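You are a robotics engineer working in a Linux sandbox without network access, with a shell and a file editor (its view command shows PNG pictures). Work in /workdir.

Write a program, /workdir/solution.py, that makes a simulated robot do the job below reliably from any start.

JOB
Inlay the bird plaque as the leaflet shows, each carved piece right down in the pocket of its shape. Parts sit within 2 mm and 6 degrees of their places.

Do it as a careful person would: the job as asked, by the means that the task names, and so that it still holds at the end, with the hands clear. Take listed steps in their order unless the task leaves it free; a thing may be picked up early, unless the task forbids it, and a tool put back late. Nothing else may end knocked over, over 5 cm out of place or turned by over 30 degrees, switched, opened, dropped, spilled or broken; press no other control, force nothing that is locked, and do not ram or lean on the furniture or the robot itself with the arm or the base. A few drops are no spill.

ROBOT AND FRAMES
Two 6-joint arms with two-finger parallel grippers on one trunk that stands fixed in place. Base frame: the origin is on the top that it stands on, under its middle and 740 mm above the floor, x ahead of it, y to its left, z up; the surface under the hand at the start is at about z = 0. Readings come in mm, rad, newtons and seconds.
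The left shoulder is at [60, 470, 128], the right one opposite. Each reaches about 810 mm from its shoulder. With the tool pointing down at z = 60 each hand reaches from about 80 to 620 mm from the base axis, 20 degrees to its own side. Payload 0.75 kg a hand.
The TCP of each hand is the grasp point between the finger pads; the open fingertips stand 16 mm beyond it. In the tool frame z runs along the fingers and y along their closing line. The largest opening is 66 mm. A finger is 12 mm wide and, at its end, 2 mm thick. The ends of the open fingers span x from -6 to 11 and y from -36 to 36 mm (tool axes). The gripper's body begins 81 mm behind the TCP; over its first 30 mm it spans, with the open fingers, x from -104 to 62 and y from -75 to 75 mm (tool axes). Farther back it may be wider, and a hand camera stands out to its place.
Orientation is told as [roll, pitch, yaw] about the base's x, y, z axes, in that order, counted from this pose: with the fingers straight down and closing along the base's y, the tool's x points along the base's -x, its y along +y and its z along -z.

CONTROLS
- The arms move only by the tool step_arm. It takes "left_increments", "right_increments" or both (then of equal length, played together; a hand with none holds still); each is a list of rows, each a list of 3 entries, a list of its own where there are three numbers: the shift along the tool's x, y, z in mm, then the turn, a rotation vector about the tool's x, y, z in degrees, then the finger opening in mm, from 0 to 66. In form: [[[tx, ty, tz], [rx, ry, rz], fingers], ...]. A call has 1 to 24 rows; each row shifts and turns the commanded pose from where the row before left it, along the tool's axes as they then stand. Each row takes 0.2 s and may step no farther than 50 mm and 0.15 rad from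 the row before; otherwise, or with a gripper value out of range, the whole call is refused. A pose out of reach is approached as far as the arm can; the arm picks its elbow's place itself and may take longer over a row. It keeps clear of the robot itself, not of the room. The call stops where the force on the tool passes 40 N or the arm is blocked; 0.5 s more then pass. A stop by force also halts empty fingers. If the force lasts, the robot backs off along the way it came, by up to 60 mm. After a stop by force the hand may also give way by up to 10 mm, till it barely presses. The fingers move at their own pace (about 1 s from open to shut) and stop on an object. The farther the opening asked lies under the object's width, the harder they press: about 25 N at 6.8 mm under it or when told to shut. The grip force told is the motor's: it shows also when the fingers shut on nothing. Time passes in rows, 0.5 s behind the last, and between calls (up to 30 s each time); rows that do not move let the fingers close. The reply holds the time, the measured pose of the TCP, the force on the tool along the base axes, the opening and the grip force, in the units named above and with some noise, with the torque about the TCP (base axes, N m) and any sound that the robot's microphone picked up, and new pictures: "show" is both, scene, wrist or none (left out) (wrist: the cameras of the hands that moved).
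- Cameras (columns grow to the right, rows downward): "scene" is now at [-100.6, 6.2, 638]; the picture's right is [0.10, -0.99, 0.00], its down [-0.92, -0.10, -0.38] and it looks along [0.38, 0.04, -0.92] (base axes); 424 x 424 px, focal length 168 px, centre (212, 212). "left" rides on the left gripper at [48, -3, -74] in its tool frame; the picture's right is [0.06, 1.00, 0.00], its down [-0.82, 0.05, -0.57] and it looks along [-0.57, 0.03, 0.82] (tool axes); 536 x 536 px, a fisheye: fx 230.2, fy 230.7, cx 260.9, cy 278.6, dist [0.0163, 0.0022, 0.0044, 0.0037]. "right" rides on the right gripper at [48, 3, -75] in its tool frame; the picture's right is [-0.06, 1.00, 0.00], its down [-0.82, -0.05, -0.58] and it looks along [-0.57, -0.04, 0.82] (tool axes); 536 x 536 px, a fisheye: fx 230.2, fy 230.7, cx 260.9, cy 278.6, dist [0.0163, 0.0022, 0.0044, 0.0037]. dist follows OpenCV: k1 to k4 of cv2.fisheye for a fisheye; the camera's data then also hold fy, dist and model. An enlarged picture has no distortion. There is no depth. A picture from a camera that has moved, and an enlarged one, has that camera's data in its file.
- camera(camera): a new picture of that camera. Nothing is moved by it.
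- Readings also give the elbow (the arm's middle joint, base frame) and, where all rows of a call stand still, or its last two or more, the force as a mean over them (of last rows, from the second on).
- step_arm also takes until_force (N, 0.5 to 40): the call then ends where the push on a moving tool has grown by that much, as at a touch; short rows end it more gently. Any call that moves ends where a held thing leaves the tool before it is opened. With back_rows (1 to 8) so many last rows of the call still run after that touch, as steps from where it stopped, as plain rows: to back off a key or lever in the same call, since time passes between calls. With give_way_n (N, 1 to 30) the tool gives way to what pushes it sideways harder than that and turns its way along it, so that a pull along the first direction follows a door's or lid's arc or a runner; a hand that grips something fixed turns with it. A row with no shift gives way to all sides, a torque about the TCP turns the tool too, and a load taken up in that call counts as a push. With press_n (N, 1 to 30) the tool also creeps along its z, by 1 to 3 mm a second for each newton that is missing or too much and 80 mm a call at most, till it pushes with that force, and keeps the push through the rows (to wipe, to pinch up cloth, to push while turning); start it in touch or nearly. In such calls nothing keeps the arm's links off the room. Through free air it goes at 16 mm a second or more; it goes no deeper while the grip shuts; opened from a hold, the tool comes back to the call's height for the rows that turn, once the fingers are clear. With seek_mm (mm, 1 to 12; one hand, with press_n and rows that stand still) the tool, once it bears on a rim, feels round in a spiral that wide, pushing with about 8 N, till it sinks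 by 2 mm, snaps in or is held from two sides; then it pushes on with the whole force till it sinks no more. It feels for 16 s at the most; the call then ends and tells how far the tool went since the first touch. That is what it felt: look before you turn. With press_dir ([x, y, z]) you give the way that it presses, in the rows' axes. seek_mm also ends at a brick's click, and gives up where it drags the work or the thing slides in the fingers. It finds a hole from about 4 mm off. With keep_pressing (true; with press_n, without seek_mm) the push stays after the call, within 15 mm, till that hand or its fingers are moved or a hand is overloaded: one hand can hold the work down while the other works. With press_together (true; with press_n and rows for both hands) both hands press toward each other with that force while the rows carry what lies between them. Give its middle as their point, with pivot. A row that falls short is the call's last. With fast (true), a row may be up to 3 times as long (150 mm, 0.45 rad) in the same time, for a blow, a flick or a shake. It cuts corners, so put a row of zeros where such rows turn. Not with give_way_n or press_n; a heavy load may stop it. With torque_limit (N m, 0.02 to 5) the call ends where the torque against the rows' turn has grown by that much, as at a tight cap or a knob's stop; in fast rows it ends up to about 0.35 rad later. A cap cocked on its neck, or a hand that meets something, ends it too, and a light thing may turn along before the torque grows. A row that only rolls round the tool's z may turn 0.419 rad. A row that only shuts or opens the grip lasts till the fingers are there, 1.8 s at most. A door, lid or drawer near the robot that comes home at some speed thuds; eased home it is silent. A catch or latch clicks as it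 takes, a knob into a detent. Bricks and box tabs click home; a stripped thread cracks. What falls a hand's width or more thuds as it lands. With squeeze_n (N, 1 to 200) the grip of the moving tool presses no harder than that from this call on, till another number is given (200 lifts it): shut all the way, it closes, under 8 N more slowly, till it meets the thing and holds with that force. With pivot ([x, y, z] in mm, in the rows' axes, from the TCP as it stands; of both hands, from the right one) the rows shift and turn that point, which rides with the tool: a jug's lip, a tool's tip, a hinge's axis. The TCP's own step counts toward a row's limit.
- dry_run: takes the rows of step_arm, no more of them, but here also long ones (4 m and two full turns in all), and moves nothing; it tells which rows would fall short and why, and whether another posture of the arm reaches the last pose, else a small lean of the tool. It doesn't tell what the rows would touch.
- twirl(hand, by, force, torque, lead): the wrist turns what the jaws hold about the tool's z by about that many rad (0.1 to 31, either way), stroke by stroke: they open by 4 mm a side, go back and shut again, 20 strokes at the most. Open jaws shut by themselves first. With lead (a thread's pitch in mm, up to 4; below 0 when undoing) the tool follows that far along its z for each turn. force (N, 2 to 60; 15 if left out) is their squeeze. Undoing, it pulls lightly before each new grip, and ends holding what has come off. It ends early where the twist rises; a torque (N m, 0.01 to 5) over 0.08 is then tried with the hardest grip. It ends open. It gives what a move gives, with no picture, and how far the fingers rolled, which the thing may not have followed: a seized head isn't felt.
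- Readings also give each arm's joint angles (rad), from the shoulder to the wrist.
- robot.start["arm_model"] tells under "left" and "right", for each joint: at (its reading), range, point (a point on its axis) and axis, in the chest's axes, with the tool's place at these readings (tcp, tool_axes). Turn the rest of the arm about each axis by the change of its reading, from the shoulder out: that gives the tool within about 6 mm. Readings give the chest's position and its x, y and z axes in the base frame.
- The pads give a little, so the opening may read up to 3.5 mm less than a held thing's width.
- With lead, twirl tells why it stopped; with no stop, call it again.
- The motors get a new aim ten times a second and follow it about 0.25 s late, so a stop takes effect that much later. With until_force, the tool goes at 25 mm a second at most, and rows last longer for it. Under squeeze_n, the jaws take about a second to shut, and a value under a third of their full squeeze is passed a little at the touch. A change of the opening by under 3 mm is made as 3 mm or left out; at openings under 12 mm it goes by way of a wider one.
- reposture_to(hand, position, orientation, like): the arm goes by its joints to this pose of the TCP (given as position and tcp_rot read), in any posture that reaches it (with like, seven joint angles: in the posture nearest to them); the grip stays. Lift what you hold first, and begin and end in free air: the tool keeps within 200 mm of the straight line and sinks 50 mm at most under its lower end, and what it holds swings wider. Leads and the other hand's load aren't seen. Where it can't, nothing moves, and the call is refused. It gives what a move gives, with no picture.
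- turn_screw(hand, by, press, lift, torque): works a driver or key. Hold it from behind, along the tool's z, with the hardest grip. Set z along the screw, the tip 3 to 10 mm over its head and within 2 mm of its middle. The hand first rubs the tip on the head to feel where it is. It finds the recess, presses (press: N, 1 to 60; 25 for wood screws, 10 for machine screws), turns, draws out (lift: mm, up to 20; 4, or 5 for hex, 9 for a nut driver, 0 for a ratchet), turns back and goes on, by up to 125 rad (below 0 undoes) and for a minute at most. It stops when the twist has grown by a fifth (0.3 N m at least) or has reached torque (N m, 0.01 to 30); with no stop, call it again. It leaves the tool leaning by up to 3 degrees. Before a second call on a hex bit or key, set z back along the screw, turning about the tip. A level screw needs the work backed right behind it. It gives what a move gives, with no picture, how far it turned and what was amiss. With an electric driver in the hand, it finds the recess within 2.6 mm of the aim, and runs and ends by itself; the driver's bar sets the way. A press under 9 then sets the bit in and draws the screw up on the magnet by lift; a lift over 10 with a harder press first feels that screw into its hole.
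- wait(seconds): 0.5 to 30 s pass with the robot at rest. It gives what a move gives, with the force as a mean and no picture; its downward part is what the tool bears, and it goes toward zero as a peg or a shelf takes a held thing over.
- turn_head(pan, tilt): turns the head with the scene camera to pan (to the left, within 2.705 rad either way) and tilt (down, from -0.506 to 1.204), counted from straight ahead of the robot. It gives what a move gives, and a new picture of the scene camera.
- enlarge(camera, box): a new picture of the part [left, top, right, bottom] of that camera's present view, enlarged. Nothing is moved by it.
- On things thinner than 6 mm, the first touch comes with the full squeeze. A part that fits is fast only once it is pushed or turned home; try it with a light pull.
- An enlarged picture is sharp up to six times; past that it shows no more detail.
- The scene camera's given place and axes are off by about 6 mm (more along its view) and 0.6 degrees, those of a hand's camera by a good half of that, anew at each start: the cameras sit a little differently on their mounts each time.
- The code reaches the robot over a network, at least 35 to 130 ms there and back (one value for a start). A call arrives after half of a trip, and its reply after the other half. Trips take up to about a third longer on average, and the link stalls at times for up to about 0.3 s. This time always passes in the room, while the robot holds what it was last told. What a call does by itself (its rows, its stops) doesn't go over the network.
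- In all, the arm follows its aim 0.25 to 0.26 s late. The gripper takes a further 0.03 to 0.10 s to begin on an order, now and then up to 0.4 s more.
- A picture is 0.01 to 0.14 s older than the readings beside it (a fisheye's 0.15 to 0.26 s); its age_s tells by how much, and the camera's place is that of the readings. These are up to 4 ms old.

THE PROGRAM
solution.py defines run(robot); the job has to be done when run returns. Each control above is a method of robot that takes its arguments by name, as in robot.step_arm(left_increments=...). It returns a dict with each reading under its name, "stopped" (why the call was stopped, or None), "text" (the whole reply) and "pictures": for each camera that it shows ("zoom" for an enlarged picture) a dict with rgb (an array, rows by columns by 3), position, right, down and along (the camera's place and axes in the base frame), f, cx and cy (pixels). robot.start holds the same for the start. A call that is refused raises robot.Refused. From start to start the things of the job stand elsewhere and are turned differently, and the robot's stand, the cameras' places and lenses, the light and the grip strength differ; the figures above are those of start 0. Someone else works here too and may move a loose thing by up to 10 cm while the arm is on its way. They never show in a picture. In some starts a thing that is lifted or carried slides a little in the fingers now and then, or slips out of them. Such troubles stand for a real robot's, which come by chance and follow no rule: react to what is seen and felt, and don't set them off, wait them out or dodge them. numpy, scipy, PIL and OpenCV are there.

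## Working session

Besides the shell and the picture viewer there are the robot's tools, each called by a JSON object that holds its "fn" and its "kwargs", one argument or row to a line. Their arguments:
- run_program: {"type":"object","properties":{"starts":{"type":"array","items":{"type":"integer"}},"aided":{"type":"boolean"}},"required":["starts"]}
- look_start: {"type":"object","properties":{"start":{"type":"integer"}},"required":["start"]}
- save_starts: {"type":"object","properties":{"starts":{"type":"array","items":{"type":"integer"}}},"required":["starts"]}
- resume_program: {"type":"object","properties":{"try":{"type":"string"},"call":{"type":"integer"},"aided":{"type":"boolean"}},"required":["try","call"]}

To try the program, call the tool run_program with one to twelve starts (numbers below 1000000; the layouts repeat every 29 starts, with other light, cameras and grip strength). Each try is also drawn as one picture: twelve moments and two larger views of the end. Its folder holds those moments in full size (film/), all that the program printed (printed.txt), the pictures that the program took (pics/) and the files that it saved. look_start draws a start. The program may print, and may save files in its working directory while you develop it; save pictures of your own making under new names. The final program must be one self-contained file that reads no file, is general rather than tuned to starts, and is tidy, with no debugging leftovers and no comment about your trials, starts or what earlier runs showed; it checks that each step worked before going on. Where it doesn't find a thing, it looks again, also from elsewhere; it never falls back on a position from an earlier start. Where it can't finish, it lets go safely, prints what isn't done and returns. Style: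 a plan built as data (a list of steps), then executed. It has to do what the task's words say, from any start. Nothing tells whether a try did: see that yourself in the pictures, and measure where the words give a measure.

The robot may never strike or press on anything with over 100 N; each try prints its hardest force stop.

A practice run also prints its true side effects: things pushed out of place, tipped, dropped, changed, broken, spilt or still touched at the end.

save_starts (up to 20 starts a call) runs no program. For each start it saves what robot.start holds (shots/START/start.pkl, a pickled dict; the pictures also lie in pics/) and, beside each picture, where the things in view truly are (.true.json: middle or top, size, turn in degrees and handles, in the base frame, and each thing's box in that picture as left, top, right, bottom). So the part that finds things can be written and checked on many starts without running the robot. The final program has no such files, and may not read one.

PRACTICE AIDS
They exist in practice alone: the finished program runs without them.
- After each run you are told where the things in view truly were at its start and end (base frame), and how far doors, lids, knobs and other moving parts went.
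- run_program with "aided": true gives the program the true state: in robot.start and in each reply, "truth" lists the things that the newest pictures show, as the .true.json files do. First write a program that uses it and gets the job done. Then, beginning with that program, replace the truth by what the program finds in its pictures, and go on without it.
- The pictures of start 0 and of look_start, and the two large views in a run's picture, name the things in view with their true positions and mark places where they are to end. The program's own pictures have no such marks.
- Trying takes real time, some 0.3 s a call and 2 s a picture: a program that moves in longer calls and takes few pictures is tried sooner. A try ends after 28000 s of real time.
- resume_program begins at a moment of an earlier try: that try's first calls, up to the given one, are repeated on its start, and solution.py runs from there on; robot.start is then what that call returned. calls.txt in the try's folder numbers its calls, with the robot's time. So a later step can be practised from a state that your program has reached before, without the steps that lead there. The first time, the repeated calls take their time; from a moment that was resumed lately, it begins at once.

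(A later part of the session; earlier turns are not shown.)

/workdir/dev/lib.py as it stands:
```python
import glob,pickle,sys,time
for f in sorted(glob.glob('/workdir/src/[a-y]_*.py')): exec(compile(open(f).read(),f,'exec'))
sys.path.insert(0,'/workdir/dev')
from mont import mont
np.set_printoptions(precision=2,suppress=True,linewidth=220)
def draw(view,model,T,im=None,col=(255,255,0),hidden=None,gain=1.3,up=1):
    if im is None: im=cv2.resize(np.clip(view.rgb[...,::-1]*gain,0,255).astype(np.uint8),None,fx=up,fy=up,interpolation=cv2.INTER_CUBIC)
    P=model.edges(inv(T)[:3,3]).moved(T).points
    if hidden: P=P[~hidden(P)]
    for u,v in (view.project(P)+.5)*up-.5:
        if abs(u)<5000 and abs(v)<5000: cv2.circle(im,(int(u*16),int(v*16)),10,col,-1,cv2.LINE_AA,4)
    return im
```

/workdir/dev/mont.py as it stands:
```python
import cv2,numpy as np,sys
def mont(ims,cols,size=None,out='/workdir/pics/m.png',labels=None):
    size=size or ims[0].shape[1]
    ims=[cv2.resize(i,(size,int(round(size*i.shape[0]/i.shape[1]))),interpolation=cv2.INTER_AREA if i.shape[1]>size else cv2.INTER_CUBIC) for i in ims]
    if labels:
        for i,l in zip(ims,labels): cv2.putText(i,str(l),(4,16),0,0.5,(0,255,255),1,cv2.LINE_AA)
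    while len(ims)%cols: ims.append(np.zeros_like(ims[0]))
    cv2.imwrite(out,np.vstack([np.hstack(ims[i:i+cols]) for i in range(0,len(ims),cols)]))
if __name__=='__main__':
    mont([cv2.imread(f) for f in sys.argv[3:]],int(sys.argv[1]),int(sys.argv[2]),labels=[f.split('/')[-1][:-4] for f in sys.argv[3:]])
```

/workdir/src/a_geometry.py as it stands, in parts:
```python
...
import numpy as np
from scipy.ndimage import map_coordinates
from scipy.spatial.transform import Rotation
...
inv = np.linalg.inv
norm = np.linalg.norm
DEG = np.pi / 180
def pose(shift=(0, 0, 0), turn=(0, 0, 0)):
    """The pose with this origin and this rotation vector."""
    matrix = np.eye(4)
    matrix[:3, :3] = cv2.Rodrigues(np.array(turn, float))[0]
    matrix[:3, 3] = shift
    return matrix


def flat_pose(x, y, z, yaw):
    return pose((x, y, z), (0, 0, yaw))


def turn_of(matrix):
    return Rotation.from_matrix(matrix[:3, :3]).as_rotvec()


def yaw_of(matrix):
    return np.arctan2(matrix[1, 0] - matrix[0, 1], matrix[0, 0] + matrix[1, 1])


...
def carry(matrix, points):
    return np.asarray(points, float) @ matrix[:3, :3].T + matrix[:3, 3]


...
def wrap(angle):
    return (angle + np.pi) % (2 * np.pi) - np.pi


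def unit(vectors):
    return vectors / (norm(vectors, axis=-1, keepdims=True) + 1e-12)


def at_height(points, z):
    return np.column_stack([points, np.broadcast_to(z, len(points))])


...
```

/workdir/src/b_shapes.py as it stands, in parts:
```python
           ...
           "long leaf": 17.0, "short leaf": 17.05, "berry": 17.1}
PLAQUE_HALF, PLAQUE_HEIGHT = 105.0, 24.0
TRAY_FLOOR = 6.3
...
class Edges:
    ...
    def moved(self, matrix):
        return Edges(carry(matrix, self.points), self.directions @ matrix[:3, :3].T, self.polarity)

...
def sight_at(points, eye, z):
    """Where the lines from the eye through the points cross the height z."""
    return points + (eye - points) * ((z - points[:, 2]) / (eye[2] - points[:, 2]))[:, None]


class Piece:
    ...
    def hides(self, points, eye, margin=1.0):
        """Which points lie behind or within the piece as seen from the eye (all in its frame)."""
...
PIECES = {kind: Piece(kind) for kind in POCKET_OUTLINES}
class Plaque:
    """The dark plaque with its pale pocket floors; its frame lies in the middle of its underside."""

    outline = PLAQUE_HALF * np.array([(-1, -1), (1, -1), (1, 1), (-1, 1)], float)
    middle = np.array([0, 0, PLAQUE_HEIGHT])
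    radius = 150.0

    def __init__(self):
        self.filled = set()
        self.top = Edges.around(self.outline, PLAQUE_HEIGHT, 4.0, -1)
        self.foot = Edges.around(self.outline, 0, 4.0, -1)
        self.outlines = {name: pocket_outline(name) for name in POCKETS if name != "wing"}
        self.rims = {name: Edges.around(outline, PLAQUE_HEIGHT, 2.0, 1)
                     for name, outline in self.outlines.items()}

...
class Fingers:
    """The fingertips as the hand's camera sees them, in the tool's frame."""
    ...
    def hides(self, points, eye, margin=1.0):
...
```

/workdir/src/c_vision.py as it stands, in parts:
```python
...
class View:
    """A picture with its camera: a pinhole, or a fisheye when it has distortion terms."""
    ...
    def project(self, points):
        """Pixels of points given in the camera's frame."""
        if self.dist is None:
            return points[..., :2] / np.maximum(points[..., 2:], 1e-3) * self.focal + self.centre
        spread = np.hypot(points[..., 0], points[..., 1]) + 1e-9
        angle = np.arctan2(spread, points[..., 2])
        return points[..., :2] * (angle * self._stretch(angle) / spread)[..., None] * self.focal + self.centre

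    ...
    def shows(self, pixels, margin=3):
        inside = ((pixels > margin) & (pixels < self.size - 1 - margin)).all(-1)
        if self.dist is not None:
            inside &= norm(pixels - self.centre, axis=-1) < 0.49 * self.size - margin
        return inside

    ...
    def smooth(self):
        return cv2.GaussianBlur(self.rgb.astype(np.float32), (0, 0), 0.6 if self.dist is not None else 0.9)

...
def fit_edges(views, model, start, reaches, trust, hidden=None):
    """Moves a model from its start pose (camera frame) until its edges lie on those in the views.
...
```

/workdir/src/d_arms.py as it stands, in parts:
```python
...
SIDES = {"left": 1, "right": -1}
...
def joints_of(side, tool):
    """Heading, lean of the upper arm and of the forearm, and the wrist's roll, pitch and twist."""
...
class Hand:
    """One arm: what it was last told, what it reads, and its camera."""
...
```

{"fn": "run_program", "kwargs": {
  "starts": [2,5,8,13,19,22,10,16],
  "aided": true
}}

```text
start 2: the program ran to its end; ended at 56 s after 34 calls; force stops 0; side effects: none; picture: runs/011_start2/film.png
truly, at the start (base frame, mm): walnut plaque middle [351.0, 16.0, 12.0], turned -74.0 degrees; bird body middle [401.0, 350.0, 16.0], turned -102.0 degrees; bird wing middle [411.0, 246.0, 15.0], turned -65.0 degrees; bird tail middle [325.0, 234.0, 16.0], turned -125.0 degrees; branch middle [281.0, 351.0, 15.0], turned -80.0 degrees; long leaf middle [401.0, -187.0, 15.0], turned -90.0 degrees; long leaf middle [400.0, -263.0, 15.0], turned -105.0 degrees; long leaf middle [400.0, -340.0, 15.0], turned -150.0 degrees; short leaf middle [296.0, -188.0, 15.0], turned -120.0 degrees; short leaf middle [296.0, -263.0, 15.0], turned -80.0 degrees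; short leaf middle [296.0, -338.0, 15.0], turned -25.0 degrees; berry middle [160.0, 355.0, 9.0], turned 99.0 degrees; berry middle [260.0, 215.0, 15.0], turned -90.0 degrees; bird tray middle [355.0, 305.0, 8.0], turned -90.0 degrees; leaf tray middle [355.0, -265.0, 8.0], turned -90.0 degrees; leaflet middle [600.0, 20.0, 133.0], turned -90.0 degrees
truly, at the end (base frame, mm): walnut plaque middle [351.0, 16.0, 12.0], turned -74.0 degrees; bird body middle [401.0, 350.0, 16.0], turned -102.0 degrees; bird wing middle [411.0, 246.0, 15.0], turned -65.0 degrees; bird tail middle [325.0, 234.0, 16.0], turned -125.0 degrees; branch middle [281.0, 351.0, 15.0], turned -80.0 degrees; long leaf middle [401.0, -187.0, 15.0], turned -90.0 degrees; long leaf middle [400.0, -263.0, 15.0], turned -105.0 degrees; long leaf middle [400.0, -340.0, 15.0], turned -150.0 degrees; short leaf middle [296.0, -188.0, 15.0], turned -120.0 degrees; short leaf middle [296.0, -263.0, 15.0], turned -80.0 degrees; short leaf middle [296.0, -338.0, 15.0], turned -25.0 degrees; berry middle [160.0, 355.0, 9.0], turned 99.0 degrees; berry middle [260.0, 215.0, 15.0], turned -90.0 degrees; bird tray middle [355.0, 305.0, 8.0], turned -90.0 degrees; leaf tray middle [355.0, -265.0, 8.0], turned -90.0 degrees; duster middle [321.0, -521.0, 19.0], its own corners [[269.0, -541.0, 7.0], [227.0, -470.0, 1.0], [317.0, -547.0, 44.0], [369.0, -599.0, 1.0]], 21% lying open
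left None [ 0.7 -3.1  0.4]
right None [0.3 3.9 1.1]

start 5: the program ran to its end; ended at 73 s after 38 calls; force stops 0; side effects: none; picture: runs/011_start5/film.png
truly, at the start (base frame, mm): walnut plaque middle [363.0, 9.0, 12.0], turned -83.0 degrees; bird body middle [401.0, 350.0, 16.0], turned -102.0 degrees; bird wing middle [411.0, 246.0, 15.0], turned -65.0 degrees; bird tail middle [325.0, 234.0, 16.0], turned -125.0 degrees; branch middle [281.0, 351.0, 15.0], turned -80.0 degrees; long leaf middle [401.0, -187.0, 15.0], turned -90.0 degrees; long leaf middle [400.0, -263.0, 15.0], turned -105.0 degrees; long leaf middle [400.0, -340.0, 15.0], turned -150.0 degrees; short leaf middle [296.0, -188.0, 15.0], turned -120.0 degrees; short leaf middle [296.0, -263.0, 15.0], turned -80.0 degrees; short leaf middle [296.0, -338.0, 15.0], turned -25.0 degrees; berry middle [251.0, 257.0, 15.0], turned -61.0 degrees; berry middle [260.0, 215.0, 15.0], turned -90.0 degrees; leaf tray middle [355.0, -265.0, 8.0], turned -90.0 degrees; bird tray middle [355.0, 305.0, 8.0], turned -90.0 degrees; leaflet middle [616.0, 43.0, 133.0], turned -89.0 degrees
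truly, at the end (base frame, mm): walnut plaque middle [363.0, 9.0, 12.0], turned -83.0 degrees; bird body middle [401.0, 350.0, 16.0], turned -102.0 degrees; bird wing middle [411.0, 246.0, 15.0], turned -65.0 degrees; bird tail middle [325.0, 234.0, 16.0], turned -125.0 degrees; branch middle [281.0, 351.0, 15.0], turned -80.0 degrees; long leaf middle [401.0, -187.0, 15.0], turned -90.0 degrees; long leaf middle [400.0, -263.0, 15.0], turned -105.0 degrees; long leaf middle [400.0, -340.0, 15.0], turned -150.0 degrees; short leaf middle [296.0, -188.0, 15.0], turned -120.0 degrees; short leaf middle [296.0, -263.0, 15.0], turned -80.0 degrees; short leaf middle [296.0, -338.0, 15.0], turned -25.0 degrees; berry middle [251.0, 257.0, 15.0], turned -61.0 degrees; berry middle [260.0, 215.0, 15.0], turned -90.0 degrees; bird tray middle [355.0, 305.0, 8.0], turned -90.0 degrees; leaf tray middle [355.0, -265.0, 8.0], turned -90.0 degrees; duster middle [321.0, -521.0, 19.0], its own corners [[269.0, -541.0, 7.0], [227.0, -470.0, 1.0], [317.0, -547.0, 44.0], [369.0, -599.0, 1.0]], 21% lying open
left None [-1.1 -0.5 -0.9]
right None [-0.6 -1.7  2.2]

start 8: the program ran to its end; ended at 56 s after 34 calls; force stops 0; side effects: none; picture: runs/011_start8/film.png
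truly, at the start (base frame, mm): walnut plaque middle [347.0, 35.0, 12.0], turned 173.0 degrees; bird body middle [401.0, 350.0, 16.0], turned -102.0 degrees; bird wing middle [411.0, 245.0, 15.0], turned -65.0 degrees; bird tail middle [325.0, 234.0, 16.0], turned -125.0 degrees; branch middle [282.0, 351.0, 15.0], turned -80.0 degrees; long leaf middle [401.0, -187.0, 15.0], turned -90.0 degrees; long leaf middle [400.0, -264.0, 15.0], turned -105.0 degrees; long leaf middle [400.0, -340.0, 15.0], turned -150.0 degrees; short leaf middle [296.0, -188.0, 15.0], turned -120.0 degrees; short leaf middle [296.0, -263.0, 15.0], turned -80.0 degrees; short leaf middle [296.0, -338.0, 15.0], turned -25.0 degrees; berry middle [227.0, 351.0, 15.0], turned 4.0 degrees; berry middle [260.0, 215.0, 15.0], turned -90.0 degrees; leaf tray middle [355.0, -265.0, 8.0], turned -90.0 degrees; bird tray middle [355.0, 305.0, 8.0], turned -90.0 degrees; leaflet middle [617.0, 32.0, 133.0], turned -91.0 degrees
truly, at the end (base frame, mm): walnut plaque middle [347.0, 35.0, 12.0], turned 173.0 degrees; bird body middle [401.0, 350.0, 16.0], turned -102.0 degrees; bird wing middle [411.0, 245.0, 15.0], turned -65.0 degrees; bird tail middle [325.0, 234.0, 16.0], turned -125.0 degrees; branch middle [282.0, 351.0, 15.0], turned -80.0 degrees; long leaf middle [401.0, -187.0, 15.0], turned -90.0 degrees; long leaf middle [400.0, -264.0, 15.0], turned -105.0 degrees; long leaf middle [400.0, -340.0, 15.0], turned -150.0 degrees; short leaf middle [296.0, -188.0, 15.0], turned -120.0 degrees; short leaf middle [296.0, -263.0, 15.0], turned -80.0 degrees; short leaf middle [296.0, -338.0, 15.0], turned -25.0 degrees; bird tray middle [355.0, 305.0, 8.0], turned -90.0 degrees; leaf tray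 middle [355.0, -265.0, 8.0], turned -90.0 degrees; duster middle [321.0, -521.0, 19.0], its own corners [[269.0, -541.0, 7.0], [227.0, -470.0, 1.0], [316.0, -547.0, 44.0], [369.0, -599.0, 1.0]], 21% lying open; yellow plug middle [142.0, -655.0, 21.0], turned -90.0 degrees; leaflet middle [617.0, 32.0, 133.0], turned -91.0 degrees
left None [ 0.7 -3.5 -0.2]
right None [-1.7  2.1 -2.3]

start 13: the program ran to its end; ended at 63 s after 35 calls; force stops 0; side effects: none; picture: runs/011_start13/film.png
truly, at the start (base frame, mm): walnut plaque middle [353.0, 20.0, 12.0], turned -169.0 degrees; bird body middle [401.0, 350.0, 16.0], turned -102.0 degrees; bird wing middle [411.0, 246.0, 15.0], turned -65.0 degrees; bird tail middle [325.0, 234.0, 16.0], turned -125.0 degrees; branch middle [281.0, 351.0, 15.0], turned -80.0 degrees; long leaf middle [401.0, -187.0, 15.0], turned -90.0 degrees; long leaf middle [400.0, -263.0, 15.0], turned -105.0 degrees; long leaf middle [400.0, -340.0, 15.0], turned -150.0 degrees; short leaf middle [296.0, -188.0, 15.0], turned -120.0 degrees; short leaf middle [296.0, -263.0, 15.0], turned -80.0 degrees; short leaf middle [296.0, -338.0, 15.0], turned -25.0 degrees; berry middle [257.0, 289.0, 15.0], turned -105.0 degrees; berry middle [260.0, 215.0, 15.0], turned -90.0 degrees; leaf tray middle [355.0, -265.0, 8.0], turned -90.0 degrees; bird tray middle [355.0, 305.0, 8.0], turned -90.0 degrees; leaflet middle [607.0, 13.0, 133.0], turned -92.0 degrees
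truly, at the end (base frame, mm): walnut plaque middle [353.0, 20.0, 12.0], turned -169.0 degrees; bird body middle [401.0, 350.0, 16.0], turned -102.0 degrees; bird wing middle [411.0, 246.0, 15.0], turned -65.0 degrees; bird tail middle [325.0, 234.0, 16.0], turned -125.0 degrees; branch middle [281.0, 351.0, 15.0], turned -80.0 degrees; long leaf middle [401.0, -187.0, 15.0], turned -90.0 degrees; long leaf middle [400.0, -263.0, 15.0], turned -105.0 degrees; long leaf middle [400.0, -340.0, 15.0], turned -150.0 degrees; short leaf middle [296.0, -188.0, 15.0], turned -120.0 degrees; short leaf middle [296.0, -263.0, 15.0], turned -80.0 degrees; short leaf middle [296.0, -338.0, 15.0], turned -25.0 degrees; berry middle [257.0, 289.0, 15.0], turned -105.0 degrees; berry middle [260.0, 215.0, 15.0], turned -90.0 degrees; bird tray middle [355.0, 305.0, 8.0], turned -90.0 degrees; leaf tray middle [355.0, -265.0, 8.0], turned -90.0 degrees; duster middle [321.0, -521.0, 19.0], its own corners [[269.0, -541.0, 7.0], [227.0, -470.0, 1.0], [317.0, -547.0, 44.0], [369.0, -599.0, 1.0]], 21% lying open
left None [ 0.9 -1.   0.3]
right None [-1.1  3.  -0.5]

start 19: the program ran to its end; ended at 63 s after 37 calls; force stops 0; side effects: none; picture: runs/011_start19/film.png
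truly, at the start (base frame, mm): walnut plaque middle [330.0, 74.0, 12.0], turned 16.0 degrees; bird body middle [401.0, 400.0, 16.0], turned -102.0 degrees; bird wing middle [411.0, 296.0, 15.0], turned -65.0 degrees; bird tail middle [325.0, 284.0, 16.0], turned -125.0 degrees; branch middle [281.0, 401.0, 15.0], turned -80.0 degrees; long leaf middle [401.0, -137.0, 15.0], turned -90.0 degrees; long leaf middle [400.0, -213.0, 15.0], turned -105.0 degrees; long leaf middle [400.0, -290.0, 15.0], turned -150.0 degrees; short leaf middle [296.0, -138.0, 15.0], turned -120.0 degrees; short leaf middle [296.0, -213.0, 15.0], turned -80.0 degrees; short leaf middle [296.0, -288.0, 15.0], turned -25.0 degrees; berry middle [254.0, 331.0, 15.0], turned 38.0 degrees; berry middle [260.0, 265.0, 15.0], turned -90.0 degrees; leaf tray middle [355.0, -215.0, 8.0], turned -90.0 degrees; bird tray middle [355.0, 355.0, 8.0], turned -90.0 degrees; leaflet middle [620.0, 45.0, 133.0], turned -89.0 degrees
truly, at the end (base frame, mm): walnut plaque middle [330.0, 74.0, 12.0], turned 16.0 degrees; bird body middle [401.0, 400.0, 16.0], turned -102.0 degrees; bird wing middle [411.0, 296.0, 15.0], turned -65.0 degrees; bird tail middle [325.0, 284.0, 16.0], turned -125.0 degrees; branch middle [281.0, 401.0, 15.0], turned -80.0 degrees; long leaf middle [401.0, -137.0, 15.0], turned -90.0 degrees; long leaf middle [400.0, -213.0, 15.0], turned -105.0 degrees; long leaf middle [400.0, -290.0, 15.0], turned -150.0 degrees; short leaf middle [296.0, -138.0, 15.0], turned -120.0 degrees; short leaf middle [296.0, -213.0, 15.0], turned -80.0 degrees; short leaf middle [296.0, -288.0, 15.0], turned -25.0 degrees; bird tray middle [355.0, 355.0, 8.0], turned -90.0 degrees; duster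 middle [321.0, -471.0, 19.0], its own corners [[269.0, -491.0, 7.0], [227.0, -420.0, 1.0], [317.0, -497.0, 44.0], [369.0, -549.0, 1.0]], 21% lying open; leaf tray middle [355.0, -215.0, 8.0], turned -90.0 degrees; yellow plug middle [142.0, -605.0, 21.0], turned -90.0 degrees; leaflet middle [620.0, 45.0, 133.0], turned -89.0 degrees
left None [ 1.3 -3.4 -0.1]
right None [-0.8  1.6 -0.4]

start 22: the program ran to its end; ended at 55 s after 33 calls; force stops 0; side effects: none; picture: runs/011_start22/film.png
truly, at the start (base frame, mm): walnut plaque middle [263.0, 29.0, 12.0], turned -168.0 degrees; bird body middle [401.0, 350.0, 16.0], turned -102.0 degrees; bird wing middle [411.0, 245.0, 15.0], turned -65.0 degrees; bird tail middle [325.0, 234.0, 16.0], turned -125.0 degrees; branch middle [282.0, 351.0, 15.0], turned -80.0 degrees; long leaf middle [401.0, -187.0, 15.0], turned -90.0 degrees; long leaf middle [400.0, -264.0, 15.0], turned -105.0 degrees; long leaf middle [400.0, -340.0, 15.0], turned -150.0 degrees; short leaf middle [296.0, -188.0, 15.0], turned -120.0 degrees; short leaf middle [296.0, -263.0, 15.0], turned -80.0 degrees; short leaf middle [296.0, -338.0, 15.0], turned -25.0 degrees; berry middle [119.0, 252.0, 9.0], turned 137.0 degrees; berry middle [260.0, 215.0, 15.0], turned -90.0 degrees; leaf tray middle [355.0, -265.0, 8.0], turned -90.0 degrees; bird tray middle [355.0, 305.0, 8.0], turned -90.0 degrees; leaflet middle [610.0, 75.0, 133.0], turned -92.0 degrees
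truly, at the end (base frame, mm): walnut plaque middle [263.0, 29.0, 12.0], turned -168.0 degrees; bird body middle [401.0, 350.0, 16.0], turned -102.0 degrees; bird wing middle [411.0, 245.0, 15.0], turned -65.0 degrees; bird tail middle [325.0, 234.0, 16.0], turned -125.0 degrees; branch middle [282.0, 351.0, 15.0], turned -80.0 degrees; long leaf middle [401.0, -187.0, 15.0], turned -90.0 degrees; long leaf middle [400.0, -264.0, 15.0], turned -105.0 degrees; long leaf middle [400.0, -340.0, 15.0], turned -150.0 degrees; short leaf middle [296.0, -188.0, 15.0], turned -120.0 degrees; short leaf middle [296.0, -263.0, 15.0], turned -80.0 degrees; short leaf middle [296.0, -338.0, 15.0], turned -25.0 degrees; berry middle [119.0, 252.0, 9.0], turned 137.0 degrees; bird tray middle [355.0, 305.0, 8.0], turned -90.0 degrees; leaf tray middle [355.0, -265.0, 8.0], turned -90.0 degrees; duster middle [321.0, -521.0, 19.0], its own corners [[269.0, -541.0, 7.0], [227.0, -470.0, 1.0], [316.0, -547.0, 44.0], [369.0, -599.0, 1.0]], 21% lying open; yellow plug middle [142.0, -655.0, 21.0], turned -90.0 degrees
left None [-0.6 -0.3  0.7]
right None [1.  2.1 0.6]

start 10: the program ran to its end; ended at 55 s after 34 calls; force stops 0; side effects: none; picture: runs/011_start10/film.png
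truly, at the start (base frame, mm): walnut plaque middle [295.0, 16.0, 12.0], turned 23.0 degrees; bird body middle [401.0, 350.0, 16.0], turned -102.0 degrees; bird wing middle [411.0, 246.0, 15.0], turned -65.0 degrees; bird tail middle [325.0, 234.0, 16.0], turned -125.0 degrees; branch middle [281.0, 351.0, 15.0], turned -80.0 degrees; long leaf middle [401.0, -187.0, 15.0], turned -90.0 degrees; long leaf middle [400.0, -263.0, 15.0], turned -105.0 degrees; long leaf middle [400.0, -340.0, 15.0], turned -150.0 degrees; short leaf middle [296.0, -188.0, 15.0], turned -120.0 degrees; short leaf middle [296.0, -263.0, 15.0], turned -80.0 degrees; short leaf middle [296.0, -338.0, 15.0], turned -25.0 degrees; berry middle [237.0, 352.0, 15.0], turned 146.0 degrees; berry middle [260.0, 215.0, 15.0], turned -90.0 degrees; leaf tray middle [355.0, -265.0, 8.0], turned -90.0 degrees; bird tray middle [355.0, 305.0, 8.0], turned -90.0 degrees; leaflet middle [607.0, 29.0, 133.0], turned -91.0 degrees
truly, at the end (base frame, mm): walnut plaque middle [295.0, 16.0, 12.0], turned 23.0 degrees; bird body middle [401.0, 350.0, 16.0], turned -102.0 degrees; bird wing middle [411.0, 246.0, 15.0], turned -65.0 degrees; bird tail middle [325.0, 234.0, 16.0], turned -125.0 degrees; branch middle [281.0, 351.0, 15.0], turned -80.0 degrees; long leaf middle [401.0, -187.0, 15.0], turned -90.0 degrees; long leaf middle [400.0, -263.0, 15.0], turned -105.0 degrees; long leaf middle [400.0, -340.0, 15.0], turned -150.0 degrees; short leaf middle [296.0, -188.0, 15.0], turned -120.0 degrees; short leaf middle [296.0, -263.0, 15.0], turned -80.0 degrees; short leaf middle [296.0, -338.0, 15.0], turned -25.0 degrees; berry middle [237.0, 352.0, 15.0], turned 146.0 degrees; bird tray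 middle [355.0, 305.0, 8.0], turned -90.0 degrees; leaf tray middle [355.0, -265.0, 8.0], turned -90.0 degrees; duster middle [321.0, -521.0, 19.0], its own corners [[269.0, -541.0, 7.0], [227.0, -470.0, 1.0], [317.0, -547.0, 44.0], [369.0, -599.0, 1.0]], 21% lying open; yellow plug middle [142.0, -655.0, 21.0], turned -90.0 degrees
left None [ 1.4 -0.3 -1.2]
right None [ 2.   2.  -0.4]

start 16: the program ran to its end; ended at 56 s after 35 calls; force stops 0; side effects: none; picture: runs/011_start16/film.png
truly, at the start (base frame, mm): walnut plaque middle [350.0, 14.0, 12.0], turned -84.0 degrees; bird body middle [401.0, 350.0, 16.0], turned -102.0 degrees; bird wing middle [411.0, 245.0, 15.0], turned -65.0 degrees; bird tail middle [325.0, 234.0, 16.0], turned -125.0 degrees; branch middle [282.0, 351.0, 15.0], turned -80.0 degrees; long leaf middle [401.0, -187.0, 15.0], turned -90.0 degrees; long leaf middle [400.0, -264.0, 15.0], turned -105.0 degrees; long leaf middle [400.0, -340.0, 15.0], turned -150.0 degrees; short leaf middle [296.0, -188.0, 15.0], turned -120.0 degrees; short leaf middle [296.0, -263.0, 15.0], turned -80.0 degrees; short leaf middle [296.0, -338.0, 15.0], turned -25.0 degrees; berry middle [157.0, 258.0, 9.0], turned 99.0 degrees; berry middle [260.0, 215.0, 15.0], turned -90.0 degrees; leaf tray middle [355.0, -265.0, 8.0], turned -90.0 degrees; bird tray middle [355.0, 305.0, 8.0], turned -90.0 degrees; leaflet middle [612.0, -15.0, 133.0], turned -89.0 degrees
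truly, at the end (base frame, mm): walnut plaque middle [350.0, 14.0, 12.0], turned -84.0 degrees; bird body middle [401.0, 350.0, 16.0], turned -102.0 degrees; bird wing middle [411.0, 245.0, 15.0], turned -65.0 degrees; bird tail middle [325.0, 234.0, 16.0], turned -125.0 degrees; branch middle [282.0, 351.0, 15.0], turned -80.0 degrees; long leaf middle [401.0, -187.0, 15.0], turned -90.0 degrees; long leaf middle [400.0, -264.0, 15.0], turned -105.0 degrees; long leaf middle [400.0, -340.0, 15.0], turned -150.0 degrees; short leaf middle [296.0, -188.0, 15.0], turned -120.0 degrees; short leaf middle [296.0, -263.0, 15.0], turned -80.0 degrees; short leaf middle [296.0, -338.0, 15.0], turned -25.0 degrees; bird tray middle [355.0, 305.0, 8.0], turned -90.0 degrees; leaf tray middle [355.0, -265.0, 8.0], turned -90.0 degrees; duster middle [321.0, -521.0, 19.0], its own corners [[269.0, -541.0, 7.0], [227.0, -470.0, 1.0], [316.0, -547.0, 44.0], [369.0, -599.0, 1.0]], 21% lying open; yellow plug middle [142.0, -655.0, 21.0], turned -90.0 degrees
left None [ 1.7 -2.5 -0.6]
right None [ 0.3  2.5 -0.3]
```

```bash
cd /workdir && cat > dev/v1.py <<'E'
from lib import *
ims=[]
for s in (2,5,8,13,19,22,10,16):
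    L=pickle.load(open(f'/workdir/runs/011_start{s}/log.pkl','rb'))
    for t,o in L:
        if t=='scene': ims.append(o['pictures']['zoom']['rgb'][...,::-1])
mont(ims,6,300)
E
cd dev && python3 v1.py
```

```text
(no output)
```

View /workdir/pics/m.png

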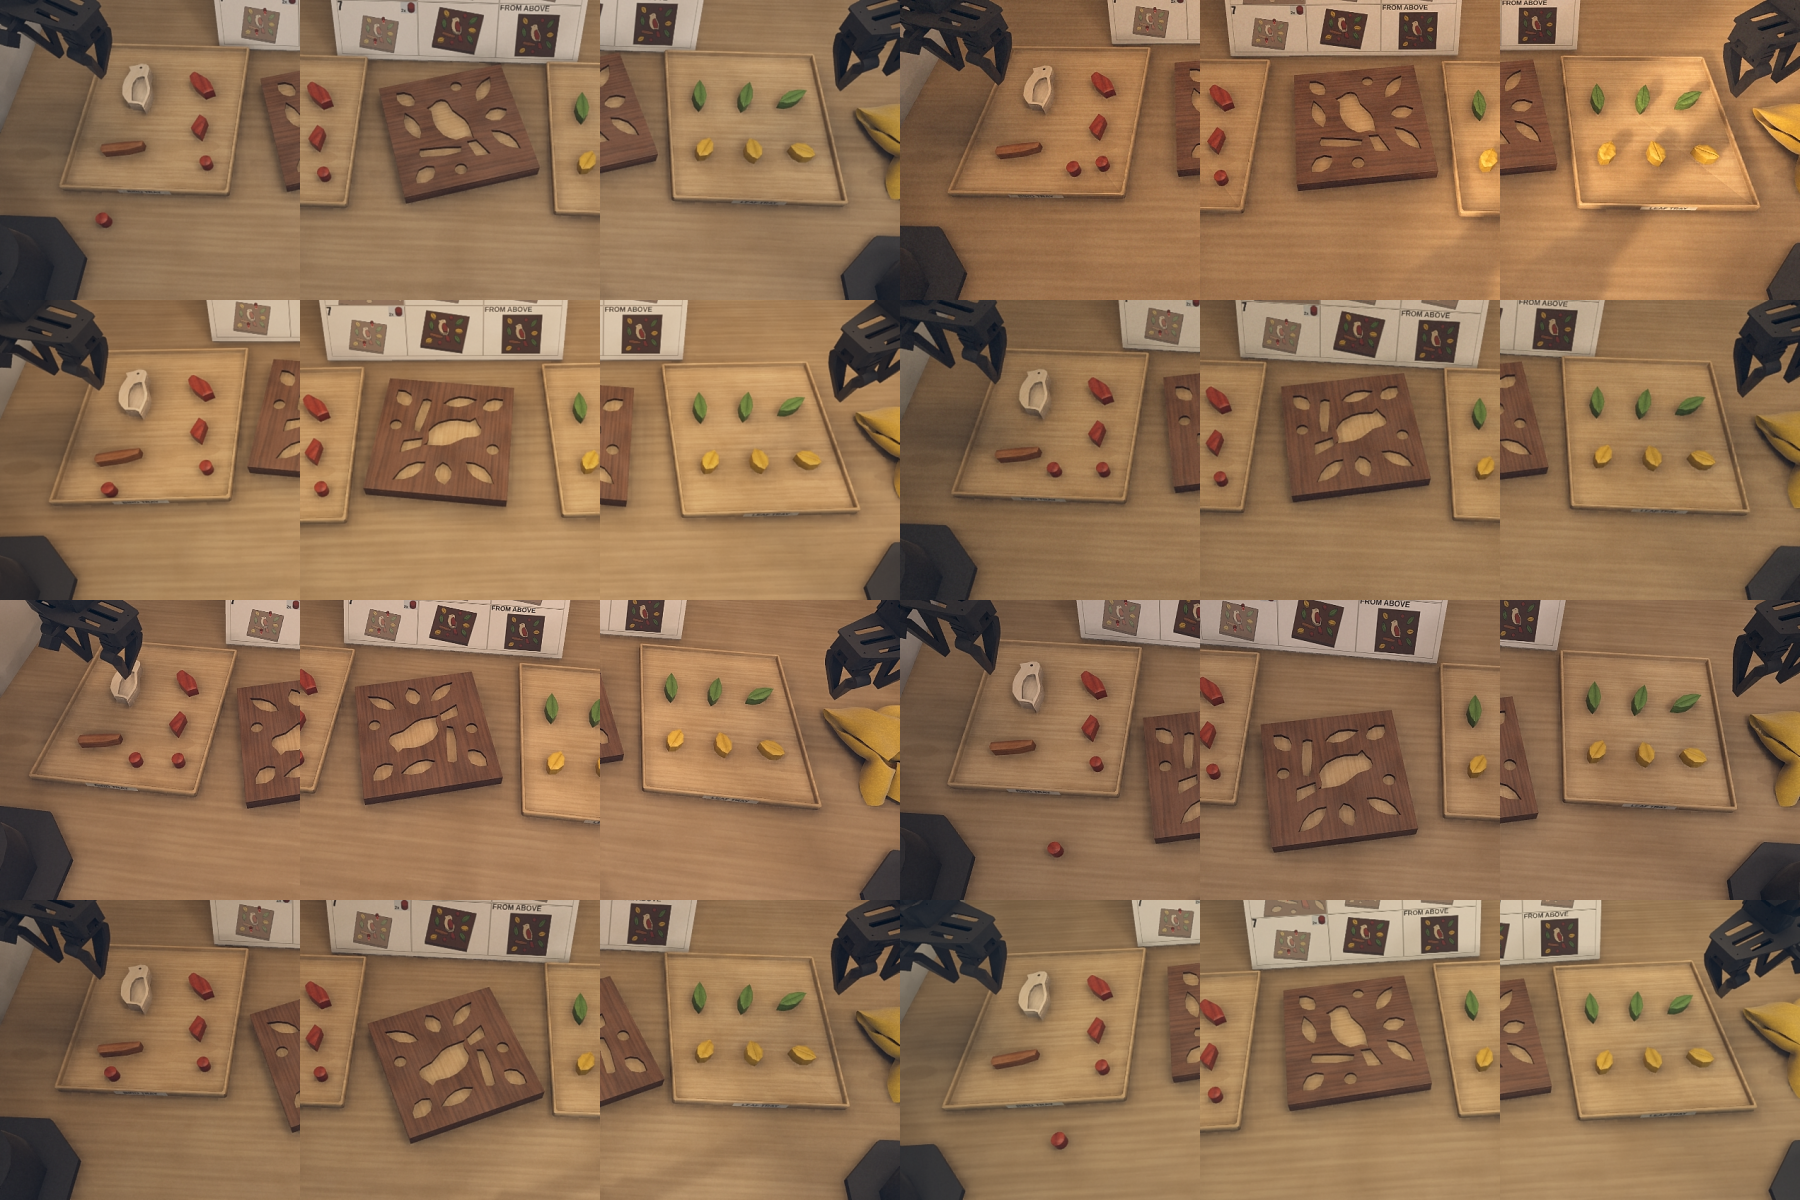

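```bash
cd /workdir && python3 - <<'E'
s=open('src/b_shapes.py').read()
s=s.replace('''PLAQUE_HALF, PLAQUE_HEIGHT''','''# Colours against the table's wood, as logarithms of red over green, blue over green, and green.
RED, WALNUT = (0.52, 0.15, -0.72), (0.2, 0.1, -0.6)
TINTS = {"body": (-0.07, 0.14, 0.19), "wing": RED, "tail": RED, "berry": RED, "branch": (0.24, -0.09, -0.41),
         "long leaf": (-0.35, -0.28, -0.25), "short leaf": (0.0, -0.45, 0.06)}
PLAQUE_HALF, PLAQUE_HEIGHT''',1)
s=s.replace('''    radius = 150.0
''','''    height = PLAQUE_HEIGHT
    radius = 150.0
''')
open('src/b_shapes.py','w').write(s)
s=open('src/c_vision.py').read().rstrip()+'''


class Overhead:
    """A square of a level plane as a view shows it, redrawn as seen from straight above."""

    def __init__(self, view, camera, centre, half, cell, hidden=None):
        self.eye, self.cell = camera[:3, 3], cell
        count = 2 * int(half / cell) + 1
        self.corner = np.array(centre, float) - cell * (count // 2) * np.array([1, 1, 0])
        cells = np.stack(np.meshgrid(np.arange(count), np.arange(count)), -1).reshape(-1, 2)
        points = carry(inv(camera), self.place(cells))
        pixels = view.project(points)
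        seen = view.shows(pixels) & (points[:, 2] > 0)
        if hidden is not None:
            seen &= ~hidden(points)
        self.seen = seen.reshape(count, count)
        blur = 0.4 * cell * view.focal[0] / norm(self.eye - centre)
        picture = cv2.GaussianBlur(view.rgb.astype(np.float32), (0, 0), max(blur, 0.3))
        self.shade = np.log(5 + cv2.remap(picture, pixels.reshape(count, count, 2).astype(np.float32), None,
                                          cv2.INTER_LINEAR))

    def place(self, cells):
        return self.corner + at_height(np.atleast_2d(cells) * self.cell, 0)

    @functools.cached_property
    def ridges(self):
        """For each of eight directions, how clear an edge runs that way at each cell."""
        along_x, along_y = (cv2.Sobel(self.shade, -1, *order) / 8 for order in ((1, 0), (0, 1)))
        inner = cv2.erode(self.seen.astype(np.uint8), np.ones((3, 3), np.uint8))
        maps = []
        for angle in np.arange(8) * np.pi / 8:
            across = norm(along_y * np.cos(angle) - along_x * np.sin(angle), axis=2)
            along = norm(along_x * np.cos(angle) + along_y * np.sin(angle), axis=2)
            clear = np.maximum(across - along, 0) * inner
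            maps.append(cv2.GaussianBlur((clear / (clear + 0.04)).astype(np.float32), (0, 0), 0.9))
        return np.array(maps)

    def spots(self, tint, radius, count):
        """Middles of the likeliest patches of this colour, on wood or on walnut."""
        if not self.seen.any():
            return []
        colour = self.shade - self.shade[..., 1:2] * np.float32([1, 0, 1])
        colour = np.where(self.seen[..., None], colour, np.median(colour[self.seen], 0))[..., [0, 2, 1]]
        coarse = max(1, round(8 / self.cell))
        ground = median_filter(colour[::coarse, ::coarse], (15, 15, 1), mode="reflect")
        contrast = colour - cv2.resize(ground, colour.shape[:2])
        likeness = np.maximum(resemblance(contrast, tint), 0.8 * resemblance(contrast, np.subtract(tint, WALNUT)))
        likeness = cv2.GaussianBlur(likeness.astype(np.float32), (0, 0), 0.4 * radius / self.cell)
        peaks = np.argwhere((likeness == maximum_filter(likeness, int(radius / self.cell) | 1)) & (likeness > 0.08))
        peaks = peaks[np.argsort(-likeness[tuple(peaks.T)])[:count]]
        return list(self.place(peaks[:, ::-1])) if len(peaks) else []

    def match(self, model, centre, span, yaws, scales=(1,)):
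        """The model's best upright pose at each yaw near the centre, best first, as (score, pose)."""
        reach = int(span / self.cell)
        pad = reach + int(1.5 * model.radius / self.cell) + 20
        windows = sliding_window_view(np.pad(self.ridges, ((0, 0), (pad, pad), (pad, pad))),
                                      (2 * reach + 1, 2 * reach + 1), (1, 2))
        middle = np.round((centre[:2] - self.corner[:2]) / self.cell)
        top = self.place(middle)[0]
        results = []
        for yaw in yaws:
            frame = flat_pose(*top[:2], top[2] - model.height, yaw)
            edges = model.edges(carry(inv(frame), self.eye)).moved(frame)
            edges = edges[::max(1, len(edges) // 150)]
            flat = sight_at(edges.points, self.eye, top[2]) - top
            heading = sight_at(edges.points + edges.directions, self.eye, top[2]) - top - flat
            way = np.round(np.arctan2(heading[:, 1], heading[:, 0]) * 8 / np.pi).astype(int) % 8
            best = (-1,)
            for scale in scales:
                cells = np.round(middle + scale * flat[:, :2] / self.cell).astype(int) + pad - reach
                cells = np.clip(cells, 0, windows.shape[1] - 1)
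                scores = windows[way, cells[:, 1], cells[:, 0]].mean(0)
                if scores.max() > best[0]:
                    shift = np.array(np.unravel_index(scores.argmax(), scores.shape))[::-1] - reach
                    best = scores.max(), self.eye + (self.place(middle + shift)[0] - self.eye) / scale
            results.append((best[0], flat_pose(*best[1][:2], best[1][2] - model.height, yaw)))
        return sorted(results, key=lambda result: -result[0])


def resemblance(contrast, tint):
    """From 0 to 1: how well colour contrasts agree with the one expected. Brightness counts least."""
    weights = np.array([1, 1, 0.4])
    tint = np.asarray(tint) * weights
    return np.exp(-(norm(contrast * weights - tint, axis=-1) / (0.5 * norm(tint) + 0.02)) ** 2)


def distinct(matches, count):
    """The poses of the best matches whose yaws differ clearly."""
    kept = []
    for score, frame in matches:
        if score > 0.75 * matches[0][0] and all(abs(wrap(yaw_of(frame) - yaw_of(k))) > 25 * DEG for k in kept):
            kept.append(frame)
    return kept[:count]

'''
open('src/c_vision.py','w').write(s)
s=open('src/a_geometry.py').read()
s=s.replace("from scipy.ndimage import map_coordinates","from numpy.lib.stride_tricks import sliding_window_view\nfrom scipy.ndimage import map_coordinates, maximum_filter, median_filter")
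open('src/a_geometry.py','w').write(s)
E
cat > dev/v2.py <<'E'
from lib import *
import json
NAMES={'bird body':'body','bird wing':'wing','bird tail':'tail'}
def truths(s):
    T={}
    for f in glob.glob(f'/workdir/shots/{s}/pics/*.true.json'):
        for t in json.load(open(f))['things']: T[(NAMES.get(t['name'],t['name']),tuple(t['centre']))]=t
    return [(k[0],np.array(t['centre']),t['yaw']) for k,t in T.items()]
if __name__=='__main__':
  ims=[]
  for s in map(int,sys.argv[1:]):
    L=pickle.load(open(f'/workdir/runs/011_start{s}/log.pkl','rb')); TR=truths(s)
    V=[View(o['pictures']['zoom']) for t,o in L if t=='scene']
    t0=time.time(); O=[Overhead(v,v.pose,(*c,23),230,1.25) for v,c in zip(V,((280,300),(310,20),(300,-260)))]
    print('start',s)
    for kind,m in PIECES.items():
        R=[]
        for v,o in zip(V,O):
            for sp in o.spots(TINTS[kind],min(m.radius,25),5):
                ms=o.match(m,sp,.4*m.radius+3,np.arange(0,360,10)*DEG if kind!='berry' else [0])
                fits=[fit_edges([v],m,inv(v.pose)@f,(3,1.5),(5,5,5,.01,.01,.2)) for f in distinct(ms,2)]
                f=max(fits,key=lambda f:f.support); P=v.pose@f.pose
                d,ty=min([(norm(c[:2]-P[:2,3]),y) for n,c,y in TR if n==kind])
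                R.append((round(f.support,2),round(float(ms[0][0]),2),int(d),int(wrap(yaw_of(P)-ty*DEG)/DEG)))
        R.sort(reverse=True); print('  ',kind,'OK',[r for r in R if r[2]<22],'BAD',[r[:2] for r in R if r[2]>=22][:3])
    print(round(time.time()-t0,1))
E
cd dev; python3 v2.py 2 5 19 | sed 's/np.float64//g; s/[()]//g'
```

```text
start 2
   body OK [0.89, 0.61, 4, 0, 0.89, 0.54, 4, 0] BAD [0.57, 0.29, 0.56, 0.27, 0.55, 0.34]
   wing OK [0.99, 0.67, 4, 0, 0.99, 0.52, 4, 0] BAD [0.69, 0.5, 0.69, 0.29, 0.66, 0.43]
   tail OK [0.97, 0.71, 4, 0, 0.97, 0.7, 4, 0] BAD [0.83, 0.48, 0.8, 0.54, 0.76, 0.48]
   branch OK [1.0, 0.69, 5, 8] BAD [0.74, 0.38, 0.7, 0.33, 0.64, 0.43]
   long leaf OK [1.0, 0.71, 4, 88, 0.99, 0.67, 4, -92, 0.97, 0.7, 2, 88, 0.96, 0.69, 2, 88] BAD [0.63, 0.33, 0.49, 0.41, 0.49, 0.39]
   short leaf OK [0.99, 0.71, 5, 91, 0.98, 0.7, 5, 91, 0.96, 0.7, 4, 91, 0.96, 0.69, 4, 91] BAD [0.67, 0.45, 0.65, 0.37, 0.62, 0.53]
   berry OK [0.98, 0.73, 5, 89, 0.98, 0.72, 5, 89] BAD [0.61, 0.47, 0.6, 0.34, 0.59, 0.49]
3.1
start 5
   body OK [0.93, 0.59, 1, 0, 0.91, 0.48, 0, 0] BAD [0.63, 0.43, 0.62, 0.35, 0.6, 0.33]
   wing OK [1.0, 0.69, 2, 0, 1.0, 0.49, 1, 0] BAD [0.78, 0.51, 0.76, 0.38, 0.69, 0.38]
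   tail OK [0.97, 0.68, 1, 0, 0.96, 0.67, 2, 0] BAD [0.83, 0.44, 0.78, 0.58, 0.76, 0.46]
   branch OK [1.0, 0.69, 1, 8] BAD [0.88, 0.45, 0.8, 0.46, 0.76, 0.49]
   long leaf OK [0.98, 0.7, 2, 87, 0.98, 0.65, 2, 87, 0.98, 0.63, 2, 87, 0.97, 0.69, 3, 87] BAD [0.58, 0.43, 0.57, 0.48, 0.51, 0.44]
   short leaf OK [0.99, 0.62, 4, 88, 0.96, 0.66, 1, 90, 0.93, 0.64, 4, 90, 0.93, 0.61, 2, 91] BAD [0.69, 0.43, 0.69, 0.37, 0.65, 0.58]
   berry OK [0.98, 0.75, 1, 90] BAD [0.8, 0.48, 0.78, 0.23, 0.7, 0.36]
2.9
start 19
   body OK [0.88, 0.5, 15, 0] BAD [0.67, 0.37, 0.66, 0.33, 0.63, 0.35]
   wing OK [1.0, 0.68, 15, 0] BAD [0.74, 0.51, 0.73, 0.39, 0.72, 0.38]
   tail OK [0.98, 0.68, 14, 0] BAD [0.74, 0.45, 0.7, 0.57, 0.68, 0.47]
   branch OK [1.0, 0.66, 17, 8] BAD [0.79, 0.47, 0.79, 0.41, 0.77, 0.45]
   long leaf OK [1.0, 0.71, 9, 88, 1.0, 0.66, 9, -92, 0.98, 0.68, 10, 87, 0.98, 0.39, 10, 87, 0.97, 0.67, 10, 87] BAD [0.58, 0.42, 0.57, 0.25, 0.56, 0.46]
   short leaf OK [0.99, 0.68, 12, 91, 0.96, 0.7, 12, 91, 0.96, 0.7, 12, 91, 0.95, 0.68, 12, 90] BAD [0.68, 0.55, 0.61, 0.55, 0.6, 0.4]
   berry OK [1.0, 0.73, 16, 90, 0.98, 0.74, 16, -37] BAD [0.74, 0.46, 0.66, 0.32, 0.57, 0.32]
2.9
```

```bash
cd /workdir/dev && cat > v3.py <<'E'
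from v2 import *
class R: pass
def calib(view,given,w):
    m=Fingers(w); e=m.edges(None).moved(inv(given)); px=view.project(e.points); t=unit(view.project(e.points+.05*e.directions)-px); n=np.c_[t[:,1],-t[:,0]]*e.polarity[:,None]
    grid=np.array(list(itertools.product(np.arange(-9,9.1,1),np.arange(-9,9.1,1),np.arange(-15,15.1,2.5))))
    q=view.project(e.points[None]+grid[:,None]); I=np.log(view.smooth[...,0]+10)
    g=lambda q:map_coordinates(I,[q[...,1],q[...,0]],order=0,mode='nearest')
    sc=np.clip(g(q+4*n)-g(q-4*n),0,.4).mean(1)
    f=fit_edges([view],m,pose(grid[sc.argmax()])@inv(given),(2,1,.6),(3,3,3,.004,.004,.004))
    return inv(f.pose),f
ims=[]
for s in map(int,sys.argv[1:]):
    L=pickle.load(open(f'/workdir/runs/011_start{s}/log.pkl','rb')); TR=truths(s); R.start=L[0][1]
    print('start',s); G={k:Hand(R,k).camera for k in SIDES}; C={}
    for t,o in L:
        if t.startswith('fingers'):
            k=t[7:]; v=View(o['pictures']['zoom']); C[k],f=calib(v,G[k],66); print(k,'mount',(C[k]-G[k])[:3,3],round(f.support,2))
        if ':' in t:
            n,k=t.split(':'); v=View(list(o['pictures'].values())[0]); tool=v.pose@inv(G[k]); cam=tool@C[k]; t0=time.time()
            hid=lambda p:Fingers(20 if n=='plaque' else 66).hides(carry(C[k],p),C[k][:3,3])
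            if n=='plaque':
                m=Plaque(); c,y=[(c,y) for nn,c,y in TR if nn=='walnut plaque'][0]; W=flat_pose(*c[:2],0,y*DEG)
                O=Overhead(v,cam,(*c[:2],24),190,2,hid); ms=O.match(m,c,30,y*DEG+np.arange(-9,10,3)*DEG,(.88,.94,1,1.06,1.12))
                f=fit_edges([v],m,inv(cam)@ms[0][1],(10,6,3,1.5,1),(10,10,10,.08,.08,.05),hid)
                true=W@inv(f.pose)@inv(C[k]); B=inv(tool)@true
                print('  ',k,'plaque m%.2f s%.2f n%d'%(ms[0][0],f.support,f.count),'q',joints_of(k,tool),'dp',(true-tool)[:3,3].round(1),'rot(tool)',(turn_of(B)/DEG).round(1),'rot(base)',(turn_of(true@inv(tool))/DEG).round(1))
            else:
                n=NAMES.get(n,n); m=PIECES[n]; c=min([c for nn,c,y in TR if nn==n],key=lambda c:norm(c[:2]-tool[:2,3]))
                O=Overhead(v,cam,(*c[:2],23),70,.8,hid); ms=O.match(m,c,22,np.arange(0,360,7.5)*DEG,(.88,.94,1,1.06,1.12))
                fits=[fit_edges([v],m,inv(cam)@p,(3,1.5,.8,.5),(5,5,5,.06,.06,.1),hid) for p in distinct(ms,2)]; f=max(fits,key=lambda f:f.support); P=cam@f.pose
                print('  ',k,n,'m%.2f'%ms[0][0],[round(float(f.support),2) for f in fits],'dp',(np.r_[c[:2],6.3]-P[:3,3]).round(1),'tilt',(turn_of(flat_pose(0,0,0,yaw_of(P))@inv(P))/DEG).round(1)[:2],'sd',f.spread[:3],(f.spread[3:]/DEG))
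            ims.append(draw(v,m,f.pose,hidden=hid))
mont(ims[:24],6,330)
E
python3 v3.py 2 5 19 | sed 's/  */ /g'
```

```text
start 2
left mount [-2.65 2.52 0.91] 0.98
 left body m0.68 [0.94] dp [ 6.5 -0.4 -0.8] tilt [ 1.3 -2.9] sd [0.05 0.07 0.14] [0.31 0.4 0.08]
 left wing m0.71 [0.89, 0.31] dp [ 5.1 -1.8 -0.5] tilt [ 1.6 -2.8] sd [0.17 0.09 0.34] [0.32 1.01 0.19]
 left plaque m0.46 s0.76 n347 q [-1. 0.53 1.98 0.25 0.82 -0.63] dp [ -4.6 -11.9 5.8] rot(tool) [ 0.9 -2.7 5.3] rot(base) [-0.3 -3. -5.2]
 left plaque m0.46 s0.86 n449 q [-0.96 1.01 1.57 0. 1.56 -0.43] dp [-1.8 -9.7 1.4] rot(tool) [-0.7 -3.1 3.8] rot(base) [-0.9 -3.1 -3.8]
right mount [ 4.65 1.14 -3.19] 1.0
 right long leaf m0.68 [0.98, 0.62] dp [-0.4 0.4 -2.5] tilt [ 0.2 -0.3] sd [0.07 0.1 0.29] [0.23 0.45 0.19]
 right short leaf m0.65 [0.94, 0.58] dp [-3. 4.8 -3. ] tilt [ 0.8 -0. ] sd [0.17 0.05 0.38] [0.4 0.63 0.37]
 right plaque m0.43 s0.87 n436 q [ 1.02 0.83 1.72 -0.01 1.41 -1.37] dp [-3.6 3.7 -1.8] rot(tool) [ 1. -0.5 1.1] rot(base) [ 1. -0.3 -1.1]
 right plaque m0.42 s0.90 n440 q [ 1.09 0.93 1.64 -0.01 1.49 0.4 ] dp [-1. 3.4 -2.2] rot(tool) [ 0.3 -1.2 1.1] rot(base) [ 0.6 -1.1 -1.1]
start 5
left mount [-2.36 0.47 5.65] 0.9
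 left body m0.66 [0.99] dp [-2.8 -1.1 -0.7] tilt [-1.7 2.4] sd [0.05 0.07 0.15] [0.33 0.43 0.08]
 left tail m0.66 [0.99, 0.53] dp [-3.2 3.4 -2.6] tilt [-0.8 2.6] sd [0.1 0.08 0.31] [0.69 0.4 0.26]
 left plaque m0.41 s0.90 n408 q [-1.14 1.01 1.64 0.4 1.46 -1.51] dp [ 3.3 9.8 -1.3] rot(tool) [-1.4 2.5 -0.4] rot(base) [0.3 2.7 0.9]
 left plaque m0.29 s0.89 n323 q [-0.89 0.74 1.8 -0. 1.34 1.61] dp [1.2 6.1 1.6] rot(tool) [ 1.7 -2.8 -0.7] rot(base) [-0.3 3.2 0.7]
right mount [-3.8 -2.95 1.98] 0.94
 right long leaf m0.65 [0.62, 0.96] dp [-1. -0.7 -3.6] tilt [-0.8 -0.2] sd [0.33 0.15 0.65] [1.1 1.34 0.19]
 right short leaf m0.61 [0.92, 0.49] dp [-5.9 -4.4 -1. ] tilt [0.8 1.9] sd [0.18 0.06 0.42] [0.5 0.79 0.41]
 right plaque m0.32 s0.88 n304 q [ 1.1 1.04 1.56 -0.01 1.58 -0.54] dp [ 0.6 -6.6 2.1] rot(tool) [-3.4 -0.4 -1.3] rot(base) [0.2 3.4 1.3]
 right plaque m0.35 s0.92 n343 q [0.98 0.66 1.9 0.34 0.99 2.16] dp [ 4.2 -5.6 3.5] rot(tool) [2.8 2.2 0.4] rot(base) [1.5 3.2 0.7]
start 19
left mount [ 3.19 0.05 -2.87] 0.88
 left body m0.66 [0.96] dp [ 3. -0.9 -0.2] tilt [-0.9 -1. ] sd [0.06 0.05 0.15] [0.27 0.24 0.07]
 left branch m0.64 [1.0, 0.57] dp [ 1.3 -1.5 -2.1] tilt [-1. -0.6] sd [0.17 0.12 0.38] [0.23 1. 0.31]
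 left plaque m0.36 s0.83 n352 q [-0.91 0.42 1.98 0.01 1.15 -0.67] dp [-2.2 -3.2 1.5] rot(tool) [ 1.3 -0.9 -1.8] rot(base) [-1.5 -0.6 1.8]
 left plaque m0.44 s0.83 n414 q [-0.69 0.71 1.86 -0.41 1.27 1.63] dp [-2.6 -2.6 2. ] rot(tool) [-1.5 -0.6 -1.8] rot(base) [-0.9 -0.2 2.2]
right mount [-0.68 -1.24 -0.57] 0.99
 right long leaf m0.66 [1.0, 0.61] dp [ 2.1 9.9 -1.9] tilt [ 1.7 -1.6] sd [0.08 0.09 0.36] [0.26 0.54 0.18]
 right short leaf m0.60 [0.97, 0.55] dp [-4.4 11.6 -0.6] tilt [ 1.9 -1.1] sd [0.07 0.09 0.34] [0.39 0.55 0.34]
 right plaque m0.36 s0.86 n324 q [ 1.1 1.01 1.62 -0.11 1.12 0.26] dp [-6.3 7.9 5.1] rot(tool) [-1.2 -2.5 1.2] rot(base) [ 2.9 -0.4 -0.6]
 right plaque m0.37 s0.96 n435 q [ 1.24 0.93 1.72 -0.38 1.26 -1.96] dp [-9.1 9.8 2.7] rot(tool) [2.5 0.3 1.2] rot(base) [ 2.8 0.2 -0.1]
```

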